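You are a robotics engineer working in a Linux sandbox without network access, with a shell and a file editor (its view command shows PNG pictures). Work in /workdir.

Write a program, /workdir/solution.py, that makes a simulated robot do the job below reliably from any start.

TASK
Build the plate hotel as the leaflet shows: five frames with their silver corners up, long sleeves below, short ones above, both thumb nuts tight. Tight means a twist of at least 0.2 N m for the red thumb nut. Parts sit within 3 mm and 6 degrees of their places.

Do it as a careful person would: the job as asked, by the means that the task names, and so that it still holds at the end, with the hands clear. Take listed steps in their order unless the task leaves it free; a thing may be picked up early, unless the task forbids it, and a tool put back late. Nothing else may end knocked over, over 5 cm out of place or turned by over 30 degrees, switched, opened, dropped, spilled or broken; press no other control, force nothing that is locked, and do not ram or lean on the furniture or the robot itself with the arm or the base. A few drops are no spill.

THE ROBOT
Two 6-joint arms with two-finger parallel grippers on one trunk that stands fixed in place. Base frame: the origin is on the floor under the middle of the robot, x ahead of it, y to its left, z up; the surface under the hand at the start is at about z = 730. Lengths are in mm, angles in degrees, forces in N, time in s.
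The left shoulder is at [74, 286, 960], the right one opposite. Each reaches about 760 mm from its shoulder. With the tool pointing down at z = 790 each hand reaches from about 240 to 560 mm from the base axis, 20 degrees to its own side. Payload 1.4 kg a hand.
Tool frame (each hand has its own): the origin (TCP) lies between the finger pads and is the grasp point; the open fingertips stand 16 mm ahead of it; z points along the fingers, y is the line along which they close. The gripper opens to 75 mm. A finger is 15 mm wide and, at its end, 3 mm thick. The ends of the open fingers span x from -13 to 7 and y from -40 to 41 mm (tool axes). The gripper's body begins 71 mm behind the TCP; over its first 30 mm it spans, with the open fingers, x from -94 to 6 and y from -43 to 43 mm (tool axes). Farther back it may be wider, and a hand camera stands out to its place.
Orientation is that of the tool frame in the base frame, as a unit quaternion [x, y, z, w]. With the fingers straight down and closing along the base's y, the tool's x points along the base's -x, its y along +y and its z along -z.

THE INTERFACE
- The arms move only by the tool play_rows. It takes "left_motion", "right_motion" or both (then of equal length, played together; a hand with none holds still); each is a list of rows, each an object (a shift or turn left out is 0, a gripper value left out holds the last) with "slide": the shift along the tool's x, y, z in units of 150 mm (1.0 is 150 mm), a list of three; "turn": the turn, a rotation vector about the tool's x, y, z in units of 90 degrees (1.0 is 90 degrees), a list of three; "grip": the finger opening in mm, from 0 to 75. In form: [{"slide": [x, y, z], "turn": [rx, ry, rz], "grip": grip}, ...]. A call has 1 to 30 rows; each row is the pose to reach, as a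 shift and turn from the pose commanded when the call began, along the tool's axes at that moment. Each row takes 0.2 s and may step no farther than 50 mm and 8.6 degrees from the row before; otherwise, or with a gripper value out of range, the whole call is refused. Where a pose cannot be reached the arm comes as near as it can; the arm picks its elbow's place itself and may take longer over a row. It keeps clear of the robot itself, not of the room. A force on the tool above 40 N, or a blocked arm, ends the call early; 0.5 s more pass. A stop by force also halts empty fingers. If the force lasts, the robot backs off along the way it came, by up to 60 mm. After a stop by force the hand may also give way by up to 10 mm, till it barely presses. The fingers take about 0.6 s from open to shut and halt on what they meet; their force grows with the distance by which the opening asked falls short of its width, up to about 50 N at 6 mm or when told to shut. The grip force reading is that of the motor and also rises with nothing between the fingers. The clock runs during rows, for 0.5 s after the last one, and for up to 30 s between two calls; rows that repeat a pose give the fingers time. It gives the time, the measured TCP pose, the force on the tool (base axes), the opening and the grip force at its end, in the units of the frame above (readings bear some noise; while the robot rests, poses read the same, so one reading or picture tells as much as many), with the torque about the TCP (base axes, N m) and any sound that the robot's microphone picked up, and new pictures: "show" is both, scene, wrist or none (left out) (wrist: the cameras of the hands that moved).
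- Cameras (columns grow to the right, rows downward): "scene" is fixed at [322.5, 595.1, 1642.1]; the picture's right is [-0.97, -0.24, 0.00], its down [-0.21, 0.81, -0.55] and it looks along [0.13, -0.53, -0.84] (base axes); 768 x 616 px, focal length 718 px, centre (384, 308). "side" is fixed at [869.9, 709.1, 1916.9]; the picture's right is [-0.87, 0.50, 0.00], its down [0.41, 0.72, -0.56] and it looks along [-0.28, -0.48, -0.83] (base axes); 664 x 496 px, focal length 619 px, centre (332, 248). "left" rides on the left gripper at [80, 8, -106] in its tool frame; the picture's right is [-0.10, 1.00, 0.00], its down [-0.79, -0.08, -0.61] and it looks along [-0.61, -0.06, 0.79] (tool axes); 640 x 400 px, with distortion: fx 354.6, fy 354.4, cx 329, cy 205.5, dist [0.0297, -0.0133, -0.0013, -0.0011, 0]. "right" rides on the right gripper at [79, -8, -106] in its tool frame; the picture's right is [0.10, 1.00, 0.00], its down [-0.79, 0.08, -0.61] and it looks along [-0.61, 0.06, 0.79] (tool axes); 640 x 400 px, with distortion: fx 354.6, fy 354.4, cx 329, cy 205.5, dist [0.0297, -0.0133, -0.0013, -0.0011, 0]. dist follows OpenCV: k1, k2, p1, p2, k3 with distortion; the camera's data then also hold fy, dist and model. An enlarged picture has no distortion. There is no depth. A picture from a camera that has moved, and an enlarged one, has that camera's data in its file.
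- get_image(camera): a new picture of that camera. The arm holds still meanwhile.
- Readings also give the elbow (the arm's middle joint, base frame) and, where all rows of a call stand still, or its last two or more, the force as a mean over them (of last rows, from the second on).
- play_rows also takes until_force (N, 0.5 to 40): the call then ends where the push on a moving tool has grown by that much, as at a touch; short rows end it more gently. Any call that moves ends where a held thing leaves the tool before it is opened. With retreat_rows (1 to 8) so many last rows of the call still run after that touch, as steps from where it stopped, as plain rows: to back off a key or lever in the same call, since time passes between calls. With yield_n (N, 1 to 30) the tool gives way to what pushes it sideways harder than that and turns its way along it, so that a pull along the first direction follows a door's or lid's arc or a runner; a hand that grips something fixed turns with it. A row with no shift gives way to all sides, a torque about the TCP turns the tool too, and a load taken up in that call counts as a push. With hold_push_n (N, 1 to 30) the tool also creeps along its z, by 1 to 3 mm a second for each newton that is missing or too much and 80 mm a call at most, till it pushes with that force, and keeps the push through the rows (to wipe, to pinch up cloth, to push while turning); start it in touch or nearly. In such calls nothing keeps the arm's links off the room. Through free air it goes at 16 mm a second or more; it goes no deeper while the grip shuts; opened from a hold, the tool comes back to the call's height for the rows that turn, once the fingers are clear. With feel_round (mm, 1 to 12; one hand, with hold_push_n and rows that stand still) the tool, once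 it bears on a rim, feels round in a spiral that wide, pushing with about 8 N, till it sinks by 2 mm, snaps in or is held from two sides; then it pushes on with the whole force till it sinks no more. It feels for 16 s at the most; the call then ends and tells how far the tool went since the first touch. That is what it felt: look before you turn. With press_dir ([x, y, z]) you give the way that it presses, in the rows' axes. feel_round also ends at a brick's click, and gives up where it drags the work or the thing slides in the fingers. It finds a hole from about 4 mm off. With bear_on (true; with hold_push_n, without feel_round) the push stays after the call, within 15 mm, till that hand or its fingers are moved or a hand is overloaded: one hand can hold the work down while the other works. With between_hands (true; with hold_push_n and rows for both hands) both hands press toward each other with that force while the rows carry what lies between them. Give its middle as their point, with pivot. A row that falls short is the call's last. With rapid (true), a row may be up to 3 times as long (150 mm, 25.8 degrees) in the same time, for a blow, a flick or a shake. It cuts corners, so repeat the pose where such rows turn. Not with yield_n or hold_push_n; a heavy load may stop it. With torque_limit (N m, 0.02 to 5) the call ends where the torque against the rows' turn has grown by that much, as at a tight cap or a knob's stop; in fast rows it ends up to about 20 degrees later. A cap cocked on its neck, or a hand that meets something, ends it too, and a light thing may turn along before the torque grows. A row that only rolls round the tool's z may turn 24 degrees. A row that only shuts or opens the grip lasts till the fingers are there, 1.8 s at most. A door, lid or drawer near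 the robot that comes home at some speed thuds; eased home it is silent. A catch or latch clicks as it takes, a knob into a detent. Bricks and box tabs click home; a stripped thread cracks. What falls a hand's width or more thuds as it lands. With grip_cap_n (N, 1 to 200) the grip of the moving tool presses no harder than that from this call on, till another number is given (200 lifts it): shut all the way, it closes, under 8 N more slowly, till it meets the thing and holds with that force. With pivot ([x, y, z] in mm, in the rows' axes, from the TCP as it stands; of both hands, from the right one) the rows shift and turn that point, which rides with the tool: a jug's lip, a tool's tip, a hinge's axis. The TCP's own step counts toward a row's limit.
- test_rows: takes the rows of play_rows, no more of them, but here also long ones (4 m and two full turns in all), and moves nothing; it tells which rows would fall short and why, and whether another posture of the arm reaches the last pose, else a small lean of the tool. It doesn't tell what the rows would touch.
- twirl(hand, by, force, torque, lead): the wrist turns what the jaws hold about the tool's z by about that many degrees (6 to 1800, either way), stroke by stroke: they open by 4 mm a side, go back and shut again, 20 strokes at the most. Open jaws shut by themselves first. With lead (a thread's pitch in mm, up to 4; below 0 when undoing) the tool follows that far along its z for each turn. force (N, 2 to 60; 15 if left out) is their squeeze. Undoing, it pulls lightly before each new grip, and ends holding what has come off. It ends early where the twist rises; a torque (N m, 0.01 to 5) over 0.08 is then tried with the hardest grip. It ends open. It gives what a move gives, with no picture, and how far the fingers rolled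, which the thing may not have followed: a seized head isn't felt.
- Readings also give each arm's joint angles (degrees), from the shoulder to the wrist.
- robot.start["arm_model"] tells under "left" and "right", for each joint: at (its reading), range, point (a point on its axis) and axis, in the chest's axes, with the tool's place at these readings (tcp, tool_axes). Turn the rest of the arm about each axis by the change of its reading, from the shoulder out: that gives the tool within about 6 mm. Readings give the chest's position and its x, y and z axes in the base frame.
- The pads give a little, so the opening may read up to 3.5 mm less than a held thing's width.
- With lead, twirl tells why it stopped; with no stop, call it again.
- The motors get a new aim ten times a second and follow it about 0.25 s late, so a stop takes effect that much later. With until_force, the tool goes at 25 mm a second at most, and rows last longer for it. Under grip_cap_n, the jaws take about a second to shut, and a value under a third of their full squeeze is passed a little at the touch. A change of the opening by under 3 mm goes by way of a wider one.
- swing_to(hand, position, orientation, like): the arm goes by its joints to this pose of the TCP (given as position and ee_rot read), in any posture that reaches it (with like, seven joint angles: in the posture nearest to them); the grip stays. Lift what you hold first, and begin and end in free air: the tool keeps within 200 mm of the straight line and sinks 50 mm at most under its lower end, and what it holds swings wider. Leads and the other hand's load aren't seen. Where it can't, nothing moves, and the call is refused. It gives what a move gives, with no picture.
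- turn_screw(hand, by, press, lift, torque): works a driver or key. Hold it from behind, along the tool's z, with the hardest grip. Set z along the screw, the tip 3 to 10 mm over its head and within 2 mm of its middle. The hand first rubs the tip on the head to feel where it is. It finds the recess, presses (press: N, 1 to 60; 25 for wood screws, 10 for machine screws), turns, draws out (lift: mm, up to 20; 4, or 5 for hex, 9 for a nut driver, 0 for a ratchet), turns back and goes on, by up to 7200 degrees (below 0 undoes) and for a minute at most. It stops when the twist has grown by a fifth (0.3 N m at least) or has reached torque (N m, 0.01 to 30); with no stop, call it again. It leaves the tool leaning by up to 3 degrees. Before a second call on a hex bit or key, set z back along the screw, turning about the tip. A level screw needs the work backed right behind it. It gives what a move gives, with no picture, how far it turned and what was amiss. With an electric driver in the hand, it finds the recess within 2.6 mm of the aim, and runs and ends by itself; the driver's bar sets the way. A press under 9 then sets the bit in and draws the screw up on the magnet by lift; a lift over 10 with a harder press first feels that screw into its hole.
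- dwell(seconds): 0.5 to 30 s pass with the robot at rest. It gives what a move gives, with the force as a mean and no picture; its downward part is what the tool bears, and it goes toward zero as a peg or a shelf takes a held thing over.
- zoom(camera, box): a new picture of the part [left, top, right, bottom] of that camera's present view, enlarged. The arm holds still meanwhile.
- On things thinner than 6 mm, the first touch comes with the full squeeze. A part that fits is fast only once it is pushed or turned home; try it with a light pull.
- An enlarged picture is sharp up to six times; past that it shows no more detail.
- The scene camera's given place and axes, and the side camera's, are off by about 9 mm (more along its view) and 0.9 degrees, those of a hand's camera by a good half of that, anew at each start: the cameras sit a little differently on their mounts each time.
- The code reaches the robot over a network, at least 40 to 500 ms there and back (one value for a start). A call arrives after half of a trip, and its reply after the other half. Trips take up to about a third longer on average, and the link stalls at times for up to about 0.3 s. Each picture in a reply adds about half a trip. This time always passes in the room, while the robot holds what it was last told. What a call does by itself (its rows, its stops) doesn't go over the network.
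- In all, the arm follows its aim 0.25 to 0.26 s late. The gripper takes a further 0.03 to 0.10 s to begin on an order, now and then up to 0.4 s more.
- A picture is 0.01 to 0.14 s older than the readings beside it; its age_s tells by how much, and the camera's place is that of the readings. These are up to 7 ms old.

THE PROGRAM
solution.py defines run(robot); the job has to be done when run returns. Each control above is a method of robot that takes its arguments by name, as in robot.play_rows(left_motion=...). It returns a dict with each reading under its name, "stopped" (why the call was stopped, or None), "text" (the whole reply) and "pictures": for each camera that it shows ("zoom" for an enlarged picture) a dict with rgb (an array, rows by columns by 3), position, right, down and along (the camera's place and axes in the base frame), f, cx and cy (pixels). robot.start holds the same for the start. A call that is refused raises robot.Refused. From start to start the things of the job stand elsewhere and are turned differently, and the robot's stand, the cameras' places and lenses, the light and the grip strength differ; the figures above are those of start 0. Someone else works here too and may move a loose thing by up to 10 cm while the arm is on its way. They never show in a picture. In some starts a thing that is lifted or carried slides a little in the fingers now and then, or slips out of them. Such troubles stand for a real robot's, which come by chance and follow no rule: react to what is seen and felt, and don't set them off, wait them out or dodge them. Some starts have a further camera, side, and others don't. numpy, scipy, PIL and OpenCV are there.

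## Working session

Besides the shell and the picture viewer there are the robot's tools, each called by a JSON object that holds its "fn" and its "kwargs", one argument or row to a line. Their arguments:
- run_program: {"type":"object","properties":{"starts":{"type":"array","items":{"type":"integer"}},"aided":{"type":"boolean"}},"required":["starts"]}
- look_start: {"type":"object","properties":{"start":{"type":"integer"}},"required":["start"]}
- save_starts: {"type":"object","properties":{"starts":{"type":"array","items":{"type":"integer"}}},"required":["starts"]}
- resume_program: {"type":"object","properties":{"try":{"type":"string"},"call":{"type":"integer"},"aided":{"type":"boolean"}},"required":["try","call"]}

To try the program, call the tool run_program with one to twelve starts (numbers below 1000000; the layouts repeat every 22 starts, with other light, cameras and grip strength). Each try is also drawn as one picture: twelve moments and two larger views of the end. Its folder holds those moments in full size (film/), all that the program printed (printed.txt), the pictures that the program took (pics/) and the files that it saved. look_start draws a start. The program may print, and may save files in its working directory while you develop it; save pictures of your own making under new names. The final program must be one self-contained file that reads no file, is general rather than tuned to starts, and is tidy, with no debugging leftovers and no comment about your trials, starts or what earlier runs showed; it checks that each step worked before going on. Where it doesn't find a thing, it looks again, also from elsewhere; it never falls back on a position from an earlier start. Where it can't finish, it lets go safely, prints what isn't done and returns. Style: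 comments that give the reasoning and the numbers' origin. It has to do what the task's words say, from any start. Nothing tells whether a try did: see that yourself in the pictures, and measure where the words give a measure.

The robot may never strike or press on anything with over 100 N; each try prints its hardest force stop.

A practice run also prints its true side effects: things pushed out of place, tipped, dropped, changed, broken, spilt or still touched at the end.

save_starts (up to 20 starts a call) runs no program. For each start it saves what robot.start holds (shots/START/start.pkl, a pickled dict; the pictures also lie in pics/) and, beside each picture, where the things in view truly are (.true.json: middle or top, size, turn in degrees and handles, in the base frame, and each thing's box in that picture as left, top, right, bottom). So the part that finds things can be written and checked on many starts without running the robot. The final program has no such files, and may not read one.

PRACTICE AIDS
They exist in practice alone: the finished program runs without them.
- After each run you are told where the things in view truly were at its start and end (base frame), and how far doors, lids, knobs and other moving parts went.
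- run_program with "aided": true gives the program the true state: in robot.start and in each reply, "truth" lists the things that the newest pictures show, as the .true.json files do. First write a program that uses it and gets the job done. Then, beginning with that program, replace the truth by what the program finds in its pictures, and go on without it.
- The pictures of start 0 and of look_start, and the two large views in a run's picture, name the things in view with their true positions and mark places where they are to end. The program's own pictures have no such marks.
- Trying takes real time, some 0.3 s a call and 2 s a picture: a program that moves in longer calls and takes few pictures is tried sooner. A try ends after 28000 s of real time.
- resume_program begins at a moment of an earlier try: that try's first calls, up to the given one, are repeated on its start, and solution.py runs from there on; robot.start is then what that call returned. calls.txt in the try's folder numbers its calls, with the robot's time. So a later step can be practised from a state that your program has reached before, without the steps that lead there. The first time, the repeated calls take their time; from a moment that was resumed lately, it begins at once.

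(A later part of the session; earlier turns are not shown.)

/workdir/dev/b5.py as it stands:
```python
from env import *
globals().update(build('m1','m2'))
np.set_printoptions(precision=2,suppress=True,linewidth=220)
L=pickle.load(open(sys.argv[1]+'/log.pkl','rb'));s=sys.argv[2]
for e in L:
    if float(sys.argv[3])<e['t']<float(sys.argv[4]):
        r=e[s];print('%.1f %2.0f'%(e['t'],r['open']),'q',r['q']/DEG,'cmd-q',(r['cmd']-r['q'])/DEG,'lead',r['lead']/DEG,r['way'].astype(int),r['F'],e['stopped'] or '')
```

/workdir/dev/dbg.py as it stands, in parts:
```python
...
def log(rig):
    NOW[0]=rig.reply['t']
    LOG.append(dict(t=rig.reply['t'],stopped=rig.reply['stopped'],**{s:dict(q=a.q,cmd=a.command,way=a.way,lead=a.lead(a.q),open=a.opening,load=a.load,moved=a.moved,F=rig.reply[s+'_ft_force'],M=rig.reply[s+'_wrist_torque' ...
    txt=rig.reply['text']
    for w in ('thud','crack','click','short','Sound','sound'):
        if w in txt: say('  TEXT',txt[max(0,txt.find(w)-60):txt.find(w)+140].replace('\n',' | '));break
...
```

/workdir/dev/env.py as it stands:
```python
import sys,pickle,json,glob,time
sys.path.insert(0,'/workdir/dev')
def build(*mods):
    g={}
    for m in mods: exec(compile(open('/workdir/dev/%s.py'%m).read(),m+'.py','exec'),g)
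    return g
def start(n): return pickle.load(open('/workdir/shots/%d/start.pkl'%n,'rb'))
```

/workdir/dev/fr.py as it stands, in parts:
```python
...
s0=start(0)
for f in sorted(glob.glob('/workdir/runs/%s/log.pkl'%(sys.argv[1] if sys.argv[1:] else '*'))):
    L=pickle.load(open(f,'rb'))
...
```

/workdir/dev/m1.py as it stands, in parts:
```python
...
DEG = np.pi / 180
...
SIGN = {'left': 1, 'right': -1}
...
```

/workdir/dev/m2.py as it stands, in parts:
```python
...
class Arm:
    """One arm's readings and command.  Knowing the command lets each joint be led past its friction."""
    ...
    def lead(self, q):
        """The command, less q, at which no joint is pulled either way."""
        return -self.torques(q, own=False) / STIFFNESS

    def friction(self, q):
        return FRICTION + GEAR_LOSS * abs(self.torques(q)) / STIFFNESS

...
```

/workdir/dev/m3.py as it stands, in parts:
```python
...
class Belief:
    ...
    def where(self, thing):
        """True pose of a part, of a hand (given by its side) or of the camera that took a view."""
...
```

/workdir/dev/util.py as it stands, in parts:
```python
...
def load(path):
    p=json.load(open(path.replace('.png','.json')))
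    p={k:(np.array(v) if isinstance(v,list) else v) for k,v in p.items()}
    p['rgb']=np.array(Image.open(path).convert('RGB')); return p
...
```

```bash
cd /workdir; sed -n '/take nut/,$p' runs/019_start9/say.txt | grep -v "trim\|pic" | cut -c1-200 | sed -n '14,24p'; echo; sed -n '420,445p' runs/019_start2/say.txt | cut -c1-200; cd dev;  python3 b5.py ../runs/019_start2 right 708 726 | cut -c1-220; python3 b5.py ../runs/019_start2 right 1320 1345 | cut -c1-220
```

```text
1035.8   turned 1275.13 26.5 16.3 [-0.19 -0.1   0.06  0.58  0.1   0.84] [-0.36  1.9  -1.81 -0.05  0.24  0.7 ] [-0.07, 0.15, 0.05]
1050.1   turned 1425.13 26.5 16.7 [-0.19 -0.35  0.55  0.08  0.12  0.91] [-0.45  1.61 -1.5  -0.34  0.29  0.75] [-0.13, 0.17, 0.11]
1064.1   turned 1575.13 26.9 17.2 [-0.2  -0.04 -0.09  0.72  0.01  0.86] [-0.18  1.91 -1.86 -0.01  0.15  0.72] [-0.09, 0.17, 0.06]
1077.9   turned 1725.13 26.5 17.6 [-0.22  0.17 -0.47  0.99  0.03  1.15] [-0.4   1.43 -2.03 -0.09  0.15  0.96] [-0.14, 0.16, 0.09]
1091.8   turned 1875.13 26.5 16.8 [-0.19 -0.44  0.67 -0.01  0.1   0.72] [-0.37  1.8  -1.64 -0.29  0.26  0.61] [-0.07, 0.19, 0.04]
1105.8   turned 2025.13 26.7 16.1 [-0.21 -0.3   0.57  0.12  0.17  0.92] [-0.74  1.92 -1.12 -0.24  0.33  0.79] [-0.09, 0.23, 0.09]
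1119.8   turned 2175.13 26.5 17.1 [-0.14 -0.    0.13  0.5   0.34  1.35] [-0.73  1.47 -1.14 -0.26  0.47  1.06] [-0.1, 0.17, 0.14]
1133.2 MISHAP a move was stopped: stopped in row 22 (right hand): the held thing left the tool; the commanded pose is now the measured one
1139.0 station 0 [461.09  -2.97] 88.36 3.27 best 3.27 stay 3.27 []
1139.0 take nut left [ 312.66 -207.45  729.94] cost 2.25 tilt 38.0 width 27.2
1154.3   shut 26.0 57.0

 705.5   down to 166.5 seat 166.0 166.07 [-0.05 -0.43  0.87 -0.84 -0.   -0.12]
 710.4     pic 168 right confirm sh1.00/0.84 |base [-5.16  6.42  0.15  1.46]
 710.4     pic 169 scene  
 710.4 station 0 [518.08  46.56] 94.57 43.08 best 43.08 stay 43.08 []
 710.4 take short right [428.5  -25.31 735.92] cost 8.04 tilt 38.0 width 18.0
 718.0     pic 170 right  fi0.88/1.00 fr!0.00/0.16 |base [-4.79  6.13  0.15  1.14]
 723.6 held up [ 0.68  4.05  0.55  3.75 -2.13  0.  ]
 723.6 MISHAP the right arm is held up
 730.3     pic 171 scene  
 730.3 station 0 [517.58  45.57] 94.39 41.54 best 41.54 stay 41.54 []
 730.3 take short right [428.37 -24.88 736.09] cost 8.91 tilt 38.0 width 18.0
 735.0     pic 172 right  fi0.86/1.00 |base [-5.24  5.36  0.14  0.25]
 740.5 held up [ 0.79  4.07 -0.05  3.64 -1.79 -0.14]
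 740.5 MISHAP the right arm is held up
 746.1     pic 173 scene  
 746.1 station 0 [517.63  45.45] 94.35 41.41 best 41.41 stay 41.41 []
 746.1 take short right [428.45 -25.08 736.21] cost 8.8 tilt 38.0 width 18.0
 750.8     pic 174 right  fi0.85/1.00 |base [-6.12  4.34  0.14  0.31]
 756.3 held up [ 0.91  3.68  0.27  4.59 -1.75 -0.07]
 756.3 MISHAP the right arm is held up
 761.9     pic 175 scene  
 761.9 station 0 [517.76  45.49] 94.37 41.62 best 41.62 stay 41.62 []
 761.9 take short right [428.39 -25.11 736.21] cost 8.64 tilt 38.0 width 18.0
 766.6     pic 176 right  fi0.87/1.00 |base [-6.01  4.37  0.14  0.34]
 770.8    trim [3.33 3.1  2.9 ] [ 0.62 -0.79  0.11]
 772.3    trim [2.62 2.89 2.1 ] [ 0.54 -0.71  0.22]
708.7 75 q [ 33.5   17.96  -8.75  39.67 -18.2  -18.18] cmd-q [ 0.12  0.87 -0.61 -1.04 -0.94 -0.6 ] lead [-0. -0. -0. -0. -0. -0.] [ 1  1 -1 -1 -1 -1] [-2.7, -2.1, -0.7] 
710.4 75 q [ 33.82  18.09   1.73  29.31 -18.54 -18.33] cmd-q [ 0.34  0.73  0.91 -1.27 -0.6  -0.48] lead [-0. -0. -0. -0. -0. -0.] [ 1  1  1 -1 -1 -1] [0.1, -0.1, 1.9] 
714.7 75 q [ 33.87  18.07   1.92  29.03 -18.48 -18.27] cmd-q [ 0.29  0.76  0.73 -1.   -0.66 -0.54] lead [-0. -0. -0. -0. -0. -0.] [ 1  1  1 -1 -1 -1] [0.1, -0.8, 1.5] 
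718.0 36 q [ 32.74  29.53  23.82   0.2  -12.25 -13.85] cmd-q [ 0.31  1.07  0.47 -0.76 -0.69 -0.71] lead [-0. -0. -0. -0. -0. -0.] [ 1  1  1 -1 -1 -1] [0.3, -0.5, 1.3] 
720.4 36 q [ 32.44  32.99  25.57 -11.45 -10.93 -13.95] cmd-q [ 0.72  4.86  0.31  1.99 -2.04 -0.61] lead [-0. -0. -0. -0. -0. -0.] [ 1  1  1 -1 -1 -1] [-14.3, -11.4, 15.2] 
723.6 36 q [ 32.19  34.05  24.83 -14.11 -10.26 -13.99] cmd-q [ 0.95  5.32 -0.22  4.66 -2.72 -0.57] lead [-0. -0. -0. -0. -0. -0.] [ 1  1 -1  1 -1 -1] [-14.0, -12.2, 14.9] 
724.7 36 q [ 32.18  34.1   24.79 -14.22 -10.24 -13.99] cmd-q [ 0.96  5.27 -0.18  4.78 -2.74 -0.57] lead [-0. -0. -0. -0. -0. -0.] [ 1  1 -1  1 -1 -1] [-13.0, -12.1, 16.0] 
725.7 61 q [ 32.78  34.47  24.5  -15.3  -10.83 -14.47] cmd-q [ 0.35  4.89  0.11  5.86 -2.15 -0.08] lead [-0. -0. -0. -0. -0. -0.] [ 1  1 -1  1 -1 -1] [-12.4, -10.0, 14.6] 
1322.5 42 q [ 20.58  55.12 -56.75  74.57 -36.48 -61.87] cmd-q [-0.41  1.06 -0.49  0.98 -0.68 -0.94] lead [-0. -0. -0. -0. -0. -0.] [-1  1 -1  1 -1 -1] [-4.8, -1.1, -1.6] 
1324.4 26 q [ 20.58  55.89 -58.08  75.65 -36.49 -62.3 ] cmd-q [-0.41  0.29  0.83 -0.1  -0.66 -0.51] lead [-0. -0. -0. -0. -0. -0.] [-1  1 -1  1 -1 -1] [-6.6, -1.2, -0.4] 
1328.9 26 q [ 35.88  55.31 -57.11  74.92  33.96  61.93] cmd-q [ 0.43  1.03 -0.18  0.65  0.82  1.52] lead [-0. -0. -0. -0. -0. -0.] [ 1  1 -1  1  1  1] [-2.3, -3.5, 0.8] 
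1329.9 42 q [ 36.    56.   -58.44  75.96  34.13  63.15] cmd-q [ 0.31  0.34  1.14 -0.39  0.65  0.3 ] lead [-0. -0. -0. -0. -0. -0.] [ 1  1 -1  1  1  1] [-2.3, -2.9, -0.7] 
1334.4 42 q [ 20.57  54.61 -55.52  73.62 -36.5  -61.54] cmd-q [-0.4   1.51 -1.5   1.77 -0.66 -1.27] lead [-0. -0. -0. -0. -0. -0.] [-1  1 -1  1 -1 -1] [-5.3, -2.1, -2.1] 
1336.0 32 q [ 20.51  55.35 -56.66  74.74 -36.76 -62.23] cmd-q [-0.34  0.77 -0.35  0.66 -0.39 -0.58] lead [-0. -0. -0. -0. -0. -0.] [-1  1 -1  1 -1 -1] [3.3, 1.1, 3.3] 
1337.6 27 q [ 21.18  42.67 -33.58  55.64 -30.58 -46.37] cmd-q [0. 0. 0. 0. 0. 0.] lead [-0. -0. -0. -0. -0. -0.] [ 1  1 -1  1  1  1] [-3.1, -1.0, -0.1] stopped in row 5 (right hand): the held thing left the tool; the com
1338.7 52 q [ 20.91  43.13 -34.35  56.69 -32.51 -49.41] cmd-q [ 0.27 -0.47  0.76 -1.06  1.93  3.04] lead [-0. -0. -0. -0. -0. -0.] [ 1  1 -1  1  1  1] [-2.9, -0.6, -0.5] 
1343.0 52 q [-3.19 -0.79  8.18 75.56 -1.57 -1.83] cmd-q [-0.38 -1.04  0.77  0.48  0.64  0.66] lead [-0. -0. -0. -0. -0. -0.] [-1 -1  1  1  1  1] [2.5, -0.1, 1.2] 
```

View /workdir/runs/019_start2/film.png

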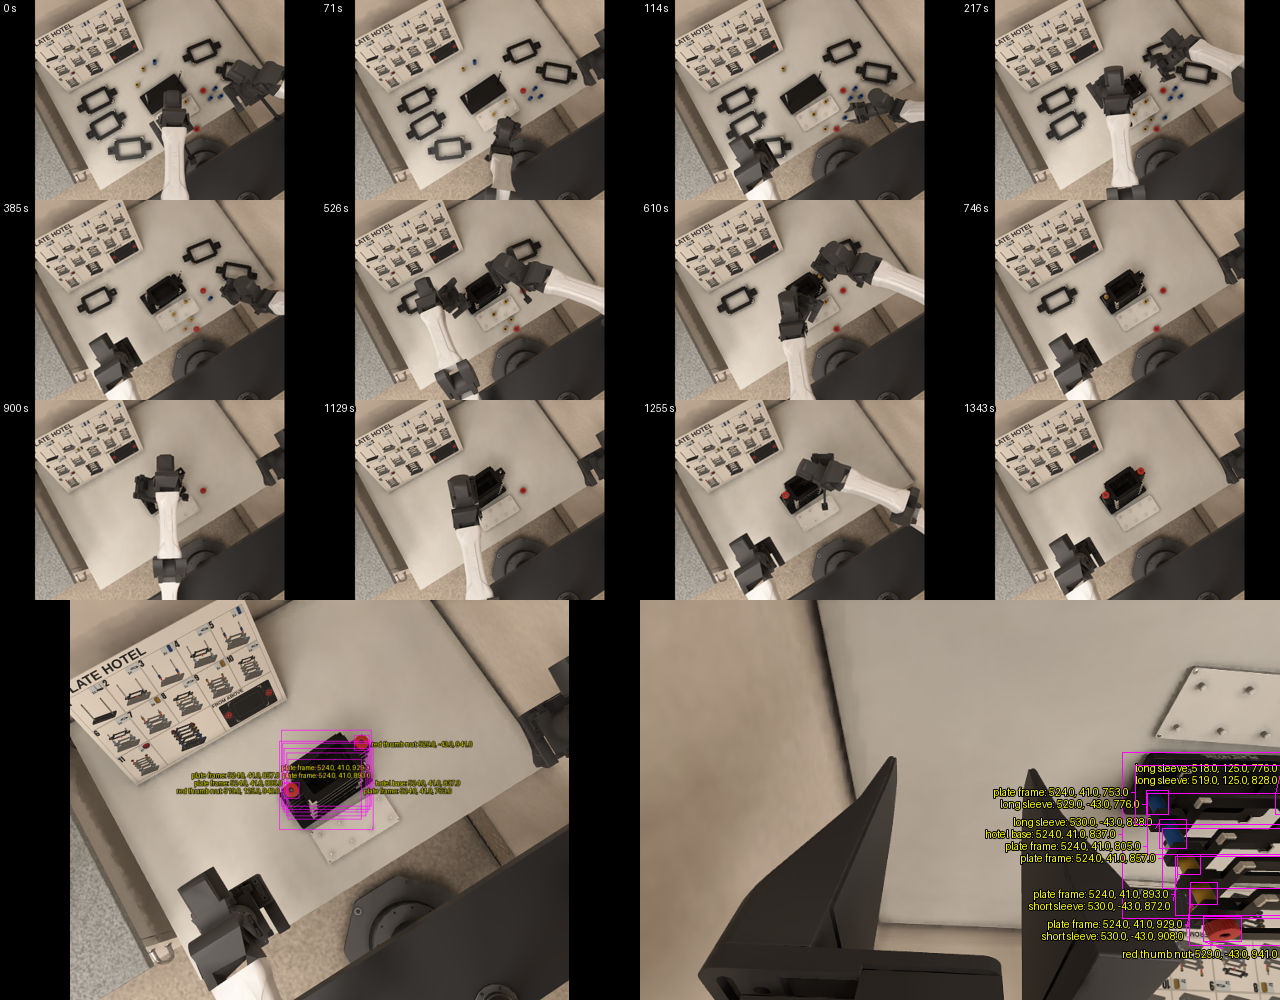

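```bash
cd /workdir; ls -l --time-style=full-iso runs/019_start*/{say.txt,d001*} | cut -c34-; grep -v "trim\|sink short\|station\|scene" runs/019_start19/say.txt | awk '$1>45 && $1<100' | cut -c1-200;  grep -v "trim\|sink short\|station" runs/019_start19/say.txt | awk '$1>500 && $1<700' | cut -c1-200
```

```text
026-12-23 07:19:54.394710964 +0000 runs/019_start19/d001_scene.jpg
026-12-23 07:41:59.726677368 +0000 runs/019_start19/say.txt
026-12-23 07:19:54.194621459 +0000 runs/019_start2/d001_scene.jpg
026-12-23 07:55:27.506711439 +0000 runs/019_start2/say.txt
026-12-23 07:19:54.190621459 +0000 runs/019_start9/d001_scene.jpg
026-12-23 07:49:33.238696496 +0000 runs/019_start9/say.txt
  48.2     pic 14 right  fi0.95/1.00 |base [0.57 0.58 0.08 0.51]
  48.2     pic 15 left  fi0.95/1.00 |base [ 0.76 -0.03  0.08  0.48]
  48.2     pic 16 side  
  48.2 drag [590.6 -37.  730.1] -3.52 [554.68 -30.   730.  ] -90.0 [(array([-84.,   0.,  90.,   1.]), 58, 0), (array([84.,  0., 90.,  1.]), 64, 0)]
  59.5     pic 18 left  fi1.00/1.00 nu!0.53/0.59 |base [7.83 0.51 0.13 1.24]
  64.7     pic 19 right  fi0.99/1.00 |base [ 2.72 -0.89  0.1   0.58]
  67.8   TEXT he arm can: row 8 (row 8: the arm would meet the other arm; short by 3.0 mm and 0.0 degrees) | right_position: [668.6, -42.1, 816.0] | right_ee_rot: [-0.151, 0.832, 0.104, 0.524] | right
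  70.8   shut [7.8, 7.8]
  73.4   dragged [5.72 4.22 0.07] -5.2 [493.49  -9.57 817.95] [658.31 -69.36 818.94]
  76.0   dragged [5.38 0.74 0.05] -2.72 [503.92  27.01 818.04] [630.58 -95.49 819.14]
  78.6   dragged [6.83 4.16 0.02] -5.18 [517.44  42.07 817.39] [ 596.22 -113.88  818.98]
  81.2   dragged [6.59 2.13 0.  ] -5.68 [539.53  53.9  816.78] [ 556.64 -118.16  819.5 ]
  83.3   dragged [6.6  2.33 0.  ] -5.29 [540.11  53.69 816.86] [ 556.04 -118.35  818.47]
  89.6     pic 20 left  fi0.99/1.00 |base [-0.14 -2.4  -0.01  0.27]
  89.6     pic 21 right  fi0.99/1.00 |base [-0.18 -1.44  0.01  0.33]
  89.6 take frame left [375.3  164.84 730.04] cost 7.06 tilt 39.99 width 47
 509.5     pic 105 left  fi0.99/1.00 |base [-1.04  1.73  0.18 -0.08]
 518.3   shut 0.0 42.9
 518.3 MISHAP the fingers missed the frame
 523.5     pic 106 scene  fr!0.00/0.99
 523.5 take frame left [483.94 294.57 730.  ] cost 6.49 tilt 40.0 width 47
 529.3     pic 107 left  fi0.98/1.00 fr!0.00/0.53 |base [-1.2   1.63  0.18  0.01]
 538.6   shut 46.1 59.8
 542.4     pic 108 left  fr0.78/0.68 |base [-1.2   1.63  0.18  0.01] |frame [-4.92  0.41  0.66  0.27]
 554.0     pic 109 left  fr0.95/0.69 |base [-1.2   1.63  0.18  0.01] |frame [-0.09  3.25  0.43  1.12]
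 554.0     pic 110 left rod rod1.00/0.81 |base [-1.28  2.26  0.18 -0.  ] |frame [-0.16  2.39  0.94  1.06]
 554.0     pic 111 right obs fr0.87/0.86 |base [-1.25  2.22  0.18 -0.01] |frame [0.7  2.21 0.69 0.89]
 554.0     pic 112 right zoom fr0.86/0.87 rod0.71/0.91 rod1.00/0.68 |base [-0.65  2.07  0.18 -0.05] |frame [0.22 2.   0.72 0.77]
 561.4   sure True left 3.1 moved 6.29
 561.4     pic 113 left  fr0.98/0.69 |base [-0.61  2.06  0.18 -0.05] |frame [ 2.29  5.31 -0.48  0.68]
 561.4     pic 114 left rod rod1.00/0.94 |base [-0.7   4.08  0.18 -0.03] |frame [ 2.13  4.76 -0.21  0.63]
 561.4     pic 115 right obs fr0.87/0.87 |base [-0.62  3.93  0.18 -0.06] |frame [ 1.29  4.48 -0.37  0.43]
 561.4     pic 116 right zoom fr0.87/0.87 rod0.67/0.80 rod1.00/0.69 |base [0.43 3.46 0.19 0.16] |frame [ 1.07  3.86 -0.04  0.24]
 567.8   sure True left 1.85 moved 4.01
 567.8     pic 117 left  fr0.97/0.68 |base [0.44 3.46 0.19 0.16] |frame [0.22 3.72 0.26 0.06]
 567.8     pic 118 left rod rod1.00/0.98 |base [0.45 3.72 0.19 0.15] |frame [0.23 3.64 0.33 0.06]
 567.8     pic 119 right obs fr0.87/0.87 |base [0.41 3.63 0.19 0.14] |frame [ 0.4   3.48  0.43 -0.03]
 567.8     pic 120 right zoom fr0.89/0.88 rod1.00/0.79 rod1.00/0.70 |base [0.62 3.48 0.19 0.19] |frame [ 0.35  3.25  0.56 -0.13]
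 575.6   sure True left 2.49 moved 6.58
 580.5   sunk 0.55 [-0.01  3.95  1.85 -1.29 -0.21 -0.01]
 584.3     pic 121 left  fr0.96/0.69 |base [0.62 3.47 0.19 0.19] |frame [-0.07  0.59  1.36  0.54]
 584.3     pic 122 left rod rod1.00/0.81 |base [0.69 1.72 0.19 0.15] |frame [0.02 0.97 1.16 0.57]
 584.3     pic 123 right obs fr0.86/0.86 |base [0.69 1.74 0.19 0.16] |frame [0.38 0.97 0.33 0.51]
 584.3     pic 124 right zoom fr0.87/0.87 rod0.71/0.95 rod1.00/0.68 |base [0.13 1.9  0.19 0.07] |frame [0.5  1.1  0.22 0.46]
 592.8   sure True left 2.53 moved 11.23
 592.8     pic 125 left  fr0.96/0.69 |base [0.11 1.89 0.19 0.07] |frame [1.99 4.7  0.33 0.57]
 592.8     pic 126 left rod rod1.00/0.99 |base [0.13 3.66 0.19 0.1 ] |frame [1.98 4.15 0.7  0.52]
 592.8     pic 127 right obs fr0.89/0.88 |base [0.13 3.72 0.18 0.09] |frame [ 1.64  3.94 -0.16  0.35]
 592.8     pic 128 right zoom fr0.91/0.89 rod0.80/0.71 rod1.00/0.70 |base [1.11 3.33 0.19 0.2 ] |frame [1.23 3.52 0.24 0.25]
 602.3   sure True left 2.53 moved 4.97
 602.3     pic 129 left  fr0.97/0.69 |base [1.13 3.33 0.19 0.2 ] |frame [1.79 2.28 0.42 1.07]
 602.3     pic 130 left rod rod1.00/0.98 |base [1.12 3.47 0.19 0.2 ] |frame [1.8  2.21 0.46 1.07]
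 602.3     pic 131 right obs fr0.86/0.87 |base [1.18 3.4  0.19 0.2 ] |frame [0.75 2.42 0.87 0.99]
 602.3     pic 132 right zoom fr0.86/0.88 rod0.83/0.80 rod1.00/0.70 |base [1.05 3.32 0.19 0.25] |frame [0.67 2.23 0.9  0.76]
 610.7   sure True left 3.41 moved 9.56
 615.3   sunk -0.93 [-0.11  4.11  1.43 -0.33 -0.2  -0.01]
 619.2     pic 133 left  fr0.94/0.68 |base [1.05 3.32 0.19 0.25] |frame [-0.49  0.59  1.49  0.56]
 619.2     pic 134 left rod rod1.00/0.82 |base [1.07 1.75 0.19 0.21] |frame [-0.45  0.89  1.31  0.58]
 619.2     pic 135 right obs fr0.85/0.85 |base [1.05 1.73 0.19 0.21] |frame [0.32 0.76 1.27 0.49]
 619.2     pic 136 right zoom fr0.85/0.87 rod0.71/0.94 rod1.00/0.68 |base [0.5  1.88 0.19 0.08] |frame [0.6  0.87 1.19 0.44]
 629.0   sure True left 5.93 moved 3.73
 629.0     pic 137 left  fr0.94/0.69 |base [0.47 1.88 0.19 0.08] |frame [ 0.91  3.21 -0.35  0.98]
 629.0     pic 138 left rod rod1.00/0.87 |base [0.46 3.45 0.19 0.1 ] |frame [ 0.85  2.97 -0.23  0.96]
 629.0     pic 139 right obs fr0.86/0.86 |base [0.38 3.32 0.19 0.09] |frame [ 1.21  2.75 -0.01  0.86]
 629.0     pic 140 right zoom fr0.86/0.88 rod0.86/0.92 rod1.00/0.70 |base [1.23 3.11 0.19 0.19] |frame [1.09 2.42 0.13 0.73]
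 638.4   sure True left 6.66 moved 2.45
 638.4     pic 141 left  fr0.94/0.69 |base [1.21 3.1  0.19 0.19] |frame [ 1.3   2.67 -0.29 -0.01]
 638.4     pic 142 left rod rod1.00/0.85 |base [1.2  3.19 0.19 0.18] |frame [ 1.3   2.63 -0.27 -0.01]
 638.4     pic 143 right obs fr0.85/0.86 |base [1.16 3.12 0.19 0.17] |frame [ 1.33  2.57 -0.11 -0.03]
 638.4     pic 144 right zoom fr0.84/0.87 rod0.71/0.95 rod1.00/0.70 |base [1.38 2.99 0.19 0.17] |frame [ 1.3   2.38  0.06 -0.12]
 646.6   sure True left 2.64 moved 7.64
 652.0   sunk -3.28 [ 0.04  3.73  2.21  0.51  0.61 -0.08]
 656.2     pic 145 left  fr0.94/0.69 |base [1.37 2.99 0.19 0.17] |frame [-0.03  0.3   2.02  0.41]
 656.2     pic 146 left rod rod1.00/0.81 |base [1.4  1.43 0.19 0.14] |frame [0.04 0.57 1.87 0.43]
 656.2     pic 147 right obs fr0.87/0.86 |base [1.42 1.53 0.19 0.14] |frame [0.42 0.48 1.2  0.33]
 656.2     pic 148 right zoom fr0.86/0.87 rod0.86/0.94 rod1.00/0.68 |base [0.77 1.7  0.19 0.02] |frame [0.65 0.64 1.06 0.31]
 666.3   sure True left 4.94 moved 4.64
 666.3     pic 149 left  fr0.95/0.69 |base [0.74 1.69 0.19 0.02] |frame [0.09 0.6  0.14 0.08]
 666.3     pic 150 left rod rod1.00/0.91 |base [0.73 1.64 0.19 0.02] |frame [0.1  0.56 0.17 0.08]
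 666.3     pic 151 right obs fr0.87/0.87 |base [0.73 1.55 0.19 0.02] |frame [0.66 0.62 1.09 0.13]
 666.3     pic 152 right zoom fr0.85/0.88 rod0.57/0.86 rod1.00/0.68 |base [ 0.74  1.58  0.19 -0.03] |frame [0.72 0.63 1.2  0.08]
 675.8   sure True left 4.16 moved 6.59
 675.8     pic 153 left  fr0.97/0.69 |base [ 0.7   1.57  0.19 -0.03] |frame [0.74 1.56 2.55 0.26]
 675.8     pic 154 left rod rod1.00/0.98 |base [ 0.7   1.63  0.19 -0.03] |frame [0.74 1.53 2.57 0.26]
 675.8     pic 155 right obs fr0.89/0.88 |base [ 0.66  1.72  0.19 -0.03] |frame [0.92 1.31 1.53 0.07]
 675.8     pic 156 right zoom fr0.90/0.89 rod1.00/0.72 rod1.00/0.68 |base [ 0.85  1.68  0.19 -0.01] |frame [1.03 1.26 1.59 0.08]
 684.4   sure True left 3.94 moved 5.49
 689.9   sunk 0.59 [ 0.01  3.82  2.21 -1.23  0.07  0.04]
 691.7 MISHAP the frame does not go on its rod
```

```bash
cd /workdir; grep "trim\|sure\|sunk" runs/019_start19/say.txt | awk '$1>550 && $1<616' | cut -c1-200; cd dev;  python3 b5.py ../runs/019_start19 left 545 616 | cut -c1-190
```

```text
 554.0    trim [-5.01  2.23 -5.91 -4.48  2.25 -9.18] [1.02 0.98 0.17]
 557.5    trim [-4.08 -1.36 -4.1  -4.98 -1.48 -6.93] [ 0.89  0.69 -0.31]
 558.9    trim [-2.8  -0.07 -0.98 -2.47 -0.08 -4.91] [1.34 0.04 0.11]
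 560.1    trim [-2.39  1.05 -0.65 -1.43  1.08 -5.4 ] [ 1.63 -0.06  0.33]
 561.4    trim [-2.85 -0.24 -0.55 -2.2  -0.25 -5.42] [ 1.68 -0.05  0.22]
 561.4   sure True left 3.1 moved 6.29
 561.4    trim [-1.67  2.78 -1.22  1.02  2.97 -6.34] [ 1.76 -0.1   0.92]
 564.2    trim [-1.97  2.14 -0.3  -0.76  2.17 -5.81] [ 1.89 -0.02  0.42]
 565.4    trim [-1.25  1.36  0.7  -0.07  1.39 -4.8 ] [ 1.91 -0.28  0.41]
 566.6    trim [-1.14  1.12  1.08 -0.08  1.15 -4.09] [ 1.8  -0.28  0.37]
 567.8    trim [-1.58  0.22  1.19 -0.84  0.22 -4.09] [ 1.85 -0.39  0.26]
 567.8   sure True left 1.85 moved 4.01
 567.8    trim [-1.87  0.52  0.42 -0.91  0.53 -5.18] [ 1.95 -0.31  0.34]
 570.7    trim [-1.83  0.32  1.13 -1.45  0.27 -4.43] [ 1.94 -0.31  0.14]
 572.2    trim [-1.83  0.22  1.33 -1.45  0.17 -4.23] [ 1.94 -0.31  0.14]
 573.8    trim [-1.82  0.12  1.53 -1.44  0.07 -4.03] [ 1.94 -0.31  0.14]
 575.6    trim [ 0.11 -1.17  5.49  0.41 -1.2   1.04] [ 1.62 -0.84  0.12]
 575.6   sure True left 2.49 moved 6.58
 580.5   sunk 0.55 [-0.01  3.95  1.85 -1.29 -0.21 -0.01]
 584.3    trim [-6.61 -1.93 -6.09 -7.73 -2.1  -9.99] [ 1.28  0.52 -0.39]
 587.9    trim [ -5.73   0.64  -3.26  -5.62   0.51 -10.34] [ 2.45 -0.21  0.04]
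 590.4    trim [ 0.89 -3.37  4.1   0.11 -3.46  2.81] [ 0.55 -0.96 -0.26]
 591.6    trim [-3.26 -0.9   1.84 -3.5  -1.   -3.23] [ 1.77 -0.24 -0.08]
 592.8    trim [-1.7   1.25  3.49 -0.43  1.24 -3.2 ] [ 2.39 -0.89  0.45]
 592.8   sure True left 2.53 moved 11.23
 592.8    trim [-0.05  3.09  3.24  2.73  3.24 -3.36] [ 2.36 -1.01  0.97]
 595.9    trim [-1.31  1.13  3.13  0.54  1.2  -3.39] [ 2.33 -0.95  0.65]
 598.9    trim [-4.1  -3.46 -2.8  -5.95 -3.68 -4.45] [ 0.5   0.56 -0.64]
 600.7    trim [-3.46 -1.29 -1.36 -3.53 -1.35 -5.52] [ 1.43 -0.06 -0.02]
 602.3    trim [-1.96  0.63  0.23 -0.69  0.65 -5.85] [ 2.16 -0.69  0.45]
 602.3   sure True left 2.53 moved 4.97
 602.3    trim [-0.92  1.4  -0.62  0.53  1.44 -6.82] [ 2.21 -0.82  0.51]
 605.2    trim [-1.13  0.28 -0.23 -0.37  0.26 -6.25] [ 2.16 -0.87  0.28]
 606.6    trim [-2.1  -0.93  0.18 -1.98 -1.03 -6.07] [ 2.23 -0.82  0.06]
 609.1    trim [-1.43 -1.92 -0.46 -2.25 -2.02 -2.85] [ 0.85 -0.27 -0.28]
 610.7    trim [ 0.77 -2.86  4.26  0.21 -2.94  1.67] [ 1.01 -1.08 -0.18]
 610.7   sure True left 3.41 moved 9.56
 615.3   sunk -0.93 [-0.11  4.11  1.43 -0.33 -0.2  -0.01]
548.0 46 q [-34.28  41.72 -39.92  52.71 -25.53 -30.66] cmd-q [-0.45  0.02  0.3  -1.44 -1.05 -1.2 ] lead [-0.   -1.02 -0.72 -2.25  0.01 -0.72] [-1  1 -1  1 -1 -1] [-4.1, 3.3, -4.4] 
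551.5 46 q [-34.34  41.98 -40.42  53.11 -25.79 -30.79] cmd-q [-0.39 -0.24  0.8  -1.84 -0.79 -1.06] lead [-0.   -1.02 -0.71 -2.25 -0.   -0.71] [-1  1 -1  1 -1 -1] [-4.8, 3.6, -3.3] 
554.0 46 q [-34.43  40.42 -33.78  47.56 -25.86 -30.76] cmd-q [-0.56 -2.67  1.38 -2.65 -0.92  0.09] lead [-0.   -1.02 -0.72 -2.27 -0.01 -0.72] [-1 -1  1 -1 -1  1] [6.1, -3.2, 0.1] 
557.5 46 q [-34.14  40.08 -33.03  47.58 -25.8  -30.95] cmd-q [-0.25 -2.63  0.97 -2.21  0.08 -0.48] lead [-0.   -1.02 -0.72 -2.25 -0.   -0.72] [-1 -1  1 -1 -1  1] [4.9, -4.3, -0.3] 
558.9 46 q [-34.03  40.15 -32.71  47.48 -24.7  -30.9 ] cmd-q [-0.1  -1.09  0.8  -2.15  0.57 -0.77] lead [-0.   -1.02 -0.72 -2.24  0.04 -0.71] [-1 -1  1 -1  1  1] [-0.3, 0.2, -1.2] 
560.1 46 q [-34.04  40.06 -32.51  47.28 -24.34 -30.88] cmd-q [ 0.   -0.93  0.63 -2.04  0.66 -0.73] lead [-0.   -1.02 -0.72 -2.24  0.06 -0.71] [-1 -1  1 -1  1  1] [-1.0, -0.7, -1.2] 
561.4 46 q [-33.88  39.95 -32.31  47.14 -24.28 -30.85] cmd-q [-0.16 -0.91  0.64 -2.11 -0.   -0.74] lead [-0.   -1.02 -0.72 -2.24  0.06 -0.71] [-1 -1  1 -1  1  1] [2.0, -3.3, -0.3] 
564.2 46 q [-33.79  40.02 -32.35  47.21 -24.4  -31.36] cmd-q [-0.04 -1.    0.69 -2.05 -0.96 -1.22] lead [-0.   -1.02 -0.72 -2.25  0.05 -0.72] [-1 -1  1 -1 -1 -1] [1.3, -0.6, -0.8] 
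565.4 46 q [-33.7   39.95 -32.12  47.26 -24.23 -31.38] cmd-q [-0.09 -0.95  0.64 -2.3  -1.08 -0.7 ] lead [-0.   -1.02 -0.72 -2.23  0.06 -0.71] [-1 -1  1 -1 -1 -1] [2.6, -2.4, 0.0] 
566.6 46 q [-33.72  39.96 -32.06  47.25 -24.33 -31.38] cmd-q [ 0.02 -1.03  0.59 -2.22 -0.73 -0.71] lead [-0.   -1.02 -0.72 -2.23  0.06 -0.71] [-1 -1  1 -1 -1 -1] [0.0, -1.0, -1.2] 
567.8 46 q [-33.58  40.04 -32.22  47.4  -24.23 -31.41] cmd-q [-0.14 -1.1   1.1  -2.39 -0.89 -0.68] lead [-0.   -1.02 -0.72 -2.23  0.06 -0.71] [-1 -1  1 -1 -1 -1] [1.6, -0.8, -0.5] 
570.7 46 q [-33.57  40.02 -32.16  47.39 -24.26 -31.51] cmd-q [ 0.01 -1.05  0.59 -2.19  0.18 -0.52] lead [-0.   -1.02 -0.72 -2.23  0.06 -0.71] [-1 -1  1 -1 -1 -1] [1.0, -2.6, -1.3] 
572.2 46 q [-33.56  40.   -32.07  47.32 -24.25 -31.5 ] cmd-q [-0.01 -0.99  0.97 -2.16  0.05 -0.72] lead [-0.   -1.02 -0.72 -2.23  0.06 -0.71] [-1 -1  1 -1 -1 -1] [1.0, -0.5, -0.9] 
573.8 46 q [-33.55  39.97 -31.98  47.25 -24.25 -31.49] cmd-q [-0.01 -0.99  1.32 -2.16  0.05 -0.72] lead [-0.   -1.02 -0.72 -2.23  0.06 -0.71] [-1 -1  1 -1 -1 -1] [-0.5, -1.0, -1.2] 
575.6 46 q [-33.54  39.97 -31.33  47.23 -24.24 -31.5 ] cmd-q [-0.01 -1.02  1.08 -2.2   0.05 -0.7 ] lead [-0.   -1.01 -0.72 -2.19  0.06 -0.7 ] [-1 -1  1 -1 -1 -1] [2.8, -3.0, -0.3] 
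577.6 46 q [-33.51  41.41 -33.23  48.52 -24.12 -31.57] cmd-q [-0.02  1.03  1.19 -3.48 -0.06 -0.63] lead [-0.   -1.02 -0.71 -2.15  0.07 -0.68] [-1  1  1 -1 -1 -1] [-7.1, 4.2, -0.8] 
579.1 46 q [-33.52  41.44 -33.14  48.4  -24.12 -31.57] cmd-q [-0.02  2.    1.09 -3.37 -0.06 -0.62] lead [-0.   -1.02 -0.71 -2.15  0.07 -0.68] [-1  1  1 -1 -1 -1] [-7.6, 5.3, 2.8] 
580.5 46 q [-33.53  41.5  -33.19  48.46 -24.04 -31.51] cmd-q [-0.01  2.93  1.14 -3.43 -0.14 -0.69] lead [-0.   -1.02 -0.71 -2.14  0.07 -0.68] [-1  1  1 -1 -1 -1] [-7.8, 4.4, 4.2] 
582.3 46 q [-33.48  42.09 -38.17  51.7  -24.13 -31.55] cmd-q [-0.06  0.5  -0.22 -1.35 -0.05 -0.65] lead [-0.   -1.02 -0.71 -2.21  0.07 -0.7 ] [-1  1 -1  1 -1 -1] [-5.3, 3.7, -4.4] 
584.3 46 q [-33.78  40.86 -34.86  48.8  -25.55 -31.33] cmd-q [-0.81 -2.9   1.67 -3.   -1.36 -0.03] lead [-0.   -1.02 -0.72 -2.25  0.01 -0.72] [-1 -1  1 -1 -1  1] [4.1, -3.8, -0.4] 
587.9 46 q [-33.53  40.81 -34.46  48.47 -23.78 -31.41] cmd-q [-0.24 -1.04  1.27 -1.97  0.5  -0.51] lead [-0.   -1.02 -0.72 -2.25  0.08 -0.72] [-1 -1  1 -1  1  1] [0.5, -1.4, -1.1] 
590.4 46 q [-34.02  40.44 -32.54  48.62 -25.37 -31.42] cmd-q [-0.78 -2.58  1.   -2.4  -1.18  0.2 ] lead [-0.   -1.01 -0.71 -2.15  0.01 -0.69] [-1 -1  1 -1 -1  1] [4.1, -2.5, -0.2] 
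591.6 46 q [-33.75  40.28 -32.43  47.38 -24.44 -31.38] cmd-q [-0.27 -2.68 -0.82 -2.4   0.44 -0.72] lead [-0.   -1.02 -0.72 -2.23  0.05 -0.71] [-1 -1  1 -1  1  1] [0.8, -0.8, -2.7] 
592.8 46 q [-33.68  40.31 -32.37  47.53 -23.38 -31.34] cmd-q [-0.07 -1.05 -0.79 -0.79  0.28 -0.75] lead [-0.   -1.02 -0.72 -2.21  0.1  -0.7 ] [-1 -1  1  1  1  1] [-2.3, 1.3, -3.2] 
595.9 46 q [-33.36  40.33 -32.54  47.78 -23.31 -31.31] cmd-q [-0.22 -1.08 -0.6  -1.1  -1.36 -0.64] lead [-0.   -1.02 -0.72 -2.2   0.1  -0.7 ] [-1 -1  1  1 -1  1] [-0.4, -0.1, -2.4] 
598.9 46 q [-33.74  40.44 -33.48  48.38 -26.2  -31.46] cmd-q [-0.76 -1.13  0.22 -1.42 -1.33 -0.55] lead [-0.   -1.02 -0.72 -2.22 -0.02 -0.71] [-1 -1  1  1 -1  1] [-1.0, 0.7, -2.5] 
600.7 46 q [-33.52  40.44 -33.39  48.27 -24.68 -31.34] cmd-q [-0.22 -1.02  0.8  -2.11  0.7  -0.82] lead [-0.   -1.02 -0.72 -2.22  0.04 -0.71] [-1 -1  1  1  1  1] [-0.2, 0.6, -2.0] 
602.3 46 q [-33.4   40.39 -33.2   48.26 -23.56 -31.36] cmd-q [-0.12 -0.97  1.26 -2.22  0.3  -0.69] lead [-0.   -1.02 -0.72 -2.21  0.09 -0.7 ] [-1 -1  1  1  1  1] [3.1, -2.5, -0.4] 
605.2 46 q [-33.3   40.34 -33.13  48.28 -23.63 -31.37] cmd-q [-0.09 -1.05  0.67 -2.29 -0.75 -0.59] lead [-0.   -1.02 -0.72 -2.21  0.09 -0.7 ] [-1 -1  1  1 -1  1] [2.1, -3.6, 0.6] 
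606.6 46 q [-33.13  40.36 -33.04  48.13 -23.63 -31.44] cmd-q [-0.17 -1.03  0.91 -2.06  0.08 -0.63] lead [-0.   -1.02 -0.72 -2.21  0.09 -0.71] [-1 -1  1  1 -1  1] [1.3, -1.1, -1.5] 
609.1 46 q [-33.64  40.45 -33.15  48.4  -25.32 -31.36] cmd-q [-0.75 -1.11  1.41 -2.48 -1.14  0.08] lead [-0.   -1.02 -0.72 -2.2   0.02 -0.7 ] [-1 -1  1  1 -1  1] [3.4, -1.6, -0.1] 
610.7 46 q [-33.47  40.37 -32.29  48.25 -24.57 -31.44] cmd-q [-0.17 -0.93  0.61 -2.05  0.67 -0.62] lead [-0.   -1.01 -0.71 -2.16  0.05 -0.69] [-1 -1  1  1  1  1] [2.3, -2.7, -0.5] 
612.5 46 q [-33.4   41.07 -32.76  47.99 -24.53 -31.37] cmd-q [-0.07  1.7  -0.24 -1.91  0.01 -0.76] lead [-0.   -1.02 -0.71 -2.16  0.05 -0.69] [-1  1  1  1  1  1] [-4.2, 1.8, -0.5] 
613.9 46 q [-33.38  41.37 -33.19  48.12 -24.52 -31.35] cmd-q [-0.09  2.41  0.19 -2.03 -0.   -0.77] lead [-0.   -1.02 -0.71 -2.16  0.05 -0.69] [-1  1  1  1  1  1] [-5.3, 2.3, 2.3] 
615.3 46 q [-33.36  41.68 -33.72  48.57 -24.38 -31.42] cmd-q [-0.11  3.09  0.72 -2.49 -0.14 -0.7 ] lead [-0.   -1.02 -0.71 -2.15  0.06 -0.69] [-1  1  1  1  1  1] [-6.3, 2.9, 5.8] 
```

```bash
cd /workdir; grep -h "TEXT" runs/019_start*/say.txt | grep -v thud | cut -c1-200; head -c 1500 runs/019_start19/calls.txt; grep -n "short" runs/019_start19/calls.txt | head -5 | cut -c1-400; ls runs/019_start19 | grep -v "^d[0-9]"
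```

```text
  67.8   TEXT he arm can: row 8 (row 8: the arm would meet the other arm; short by 3.0 mm and 0.0 degrees) | right_position: [668.6, -42.1, 816.0] | right_ee_rot: [-0.151, 0.832, 0.104, 0.524] | right
1 4.3 s swing_to
2 5.3 s swing_to
3 8.6 s play_rows
4 10.4 s play_rows
5 12.9 s play_rows
6 13.2 s get_image
7 16.4 s play_rows
8 16.7 s get_image
9 20.7 s play_rows
10 21.0 s get_image
11 25.2 s play_rows
12 25.5 s get_image
13 29.2 s play_rows
14 31.7 s play_rows
15 32.0 s get_image
16 35.3 s play_rows
17 35.6 s get_image
18 39.5 s play_rows
19 39.9 s get_image
20 44.1 s play_rows
21 44.4 s get_image
22 48.2 s play_rows
23 48.5 s get_image
24 49.7 s get_image
25 50.9 s get_image
26 52.0 s get_image
27 53.0 s get_image
28 59.5 s play_rows
29 59.8 s get_image
30 64.7 s play_rows
31 65.0 s get_image
32 67.8 s play_rows
33 70.8 s play_rows
34 73.4 s play_rows
35 76.0 s play_rows
36 78.6 s play_rows
37 81.2 s play_rows
38 83.3 s play_rows
39 85.3 s play_rows
40 87.4 s play_rows
41 89.6 s play_rows
42 89.9 s get_image
43 91.0 s get_image
44 91.8 s get_image
45 98.7 s play_rows
46 101.3 s play_rows
47 101.7 s get_image
48 104.5 s play_rows
49 106.8 s play_rows
50 108.8 s play_rows
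51 110.8 s play_rows
52 112.6 s play_rows
53 114.6 s play_rows
54 116.8 s play_rows
55 117.1 s get_image
56 121.4 s play_rows
57 125.0 s play_rows
58 127.0 s play_rows
59 127.3 s get_image
60 127.9 s get_image
61 128.5 s zoom
62 130.3 s play_rows
63 131.9 s play_rows
64 133.3 s play_rows
65 134.7 s play_rows
66 135.0 s get_image
67 135.6 s get_image
68 136.2 s zoom
69 137.9 s play_rows
70 140.5 s play_rows
71 142.9 s play_rows
72 145.2 s play_rows
73 145.5 s get_image
74 146.1 s get_image
75 146.6 s zoomcalls.txt
film
film.png
log.pkl
pics
printed.txt
say.txt
solution.py
```

```bash
cd /workdir/dev; cat > cm.py <<'EOF'
"""strain (deg) of joints that made long moves, over time: shows a drift of the command estimate"""
from env import *
globals().update(build('m1','m2'))
np.set_printoptions(precision=1,suppress=True,linewidth=220)
for f in sorted(glob.glob('/workdir/runs/%s/log.pkl'%sys.argv[1])):
    L=pickle.load(open(f,'rb'));print(f)
    for s in SIGN:
        a=Arm(s,start(0));D=[]
        for p,e in zip(L,L[1:]):
            r=e[s];a.load=r['load'];dq=r['q']-p[s]['q']
            st=(r['cmd']-r['q']-a.lead(r['q'])-r['way']*a.friction(r['q']))/DEG
            D.append(np.r_[e['t'],np.where((abs(dq)>3*DEG)&(dq*r['way']>0),st,np.nan)])
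        D=np.array(D);w=int(sys.argv[2]) if sys.argv[2:] else 150
        import warnings;warnings.simplefilter('ignore')
        print(' ',s[0],' '.join(str(np.nanmedian(D[(D[:,0]>t)&(D[:,0]<t+w),1:],0)).replace('  ',' ') for t in range(0,int(D[-1,0]),w)))
EOF
python3 cm.py '019*'
```

```text
/workdir/runs/019_start19/log.pkl
  l [ 0.  0.6 -0.7 -0.  0. -0.1] [-0.2 0.9 -1.6 0.2 0.1 0. ] [-0.4 -0.1 -0.2 0.2 -0.  0.3] [-0.1 -0.2 0.5 -0.1 -0.1 0.1] [-0.2 -0.3 1.3 -0. -0.4 0.5] [-0.4 -0.1 0.8 -0.4 -0.3 0.2] [-0.1 -0.1 1.3 -0.4 -0.2 0.3] [nan nan 1.3 0.1 nan nan]
  r [ 0.1 -0. -0.3 0.1 0.1 0.2] [ 0.  0.2 -0.6 0.1 -0.  0.1] [-0.1 0.1 -0. -0. -0. -0. ] [-0. -0.1 -0.2 0.1 -0.1 0.1] [-0.1 -0.3 -0.1 0. -0.1 -0.1] [ 0. -0.2 -0.1 -0. -0.1 0.1] [-0. -0.1 -0.2 0.2 -0. -0.1] [nan nan nan nan nan nan]
/workdir/runs/019_start2/log.pkl
  l [ 0. -0.1 -0. -0.1 -0.1 -0. ] [-0.1 -0.2 -0. -0.1 -0.1 -0. ] [-0. -0.2 0.2 -0.2 -0. -0. ] [-0.1 -0.4 0.3 -0.3 0.5 0.2] [-0.1 -0.3 0.4 -0.3 -0.3 -0.1] [-0.1 -0.3 0.4 -0.4 -0.1 -0.2] [-0.  nan 2.1 nan -0.1 0.2] [-0. -0.4 0.6 -0.7 -0.1 -0.1] [nan nan nan nan nan nan]
  r [-0. -0.1 -0.2 -0. -0.1 -0. ] [-0. -0.1 -0.2 -0. -0.2 0. ] [ 0. -0.1 -0.4 0.2 -0.3 0. ] [ 0. -0.1 -0.2 0.2 0.  0. ] [-0.2 -0. -0.2 0.1 -0.1 -0.1] [ 0. -0.1 -0.1 0. -0.1 -0. ] [nan nan nan nan nan nan] [ 0. -0.1 0.1 -0.3 -0.1 0.3] [-0. -0.2 -0.1 -0.1 -0.1 -0.1]
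/workdir/runs/019_start9/log.pkl
  l [ 0. -0.3 -0.1 -0.1 0.2 -0. ] [ 0.2 -0.3 -0.6 -0.2 -0.5 -0.2] [ 0.2 -0.4 -0.3 -0.5 -0.3 -0.2] [ 0.2 -0.5 -0.6 -0.6 0.1 -0.4] [ 0.2 -0.4 -0.2 -0.5 0.4 -0.2] [ 0.2 -0.3 -0.3 -0.5 0.2 -0.2] [ 0.4 -0.7 -0.2 -0.4 0.5 -0.2] [0.3 0. nan 0.3 nan nan]
  r [-0. -0.2 -0.1 -0. -0. -0.1] [-0. -0.1 -0. -0.2 -0.2 -0. ] [ 0. -0.2 -0.1 -0.1 -0.2 0. ] [ 0. -0.1 -0.1 0. -0.1 -0.2] [ 0.1 -0.1 0.1 -0.2 0.  0. ] [ 0. -0.1 -0. -0.1 -0.2 -0. ] [-0.  0.6 0.2 0. -0.  0.3] [-0.2 -0.2 -0.1 -0.2 0. -0.2]
```

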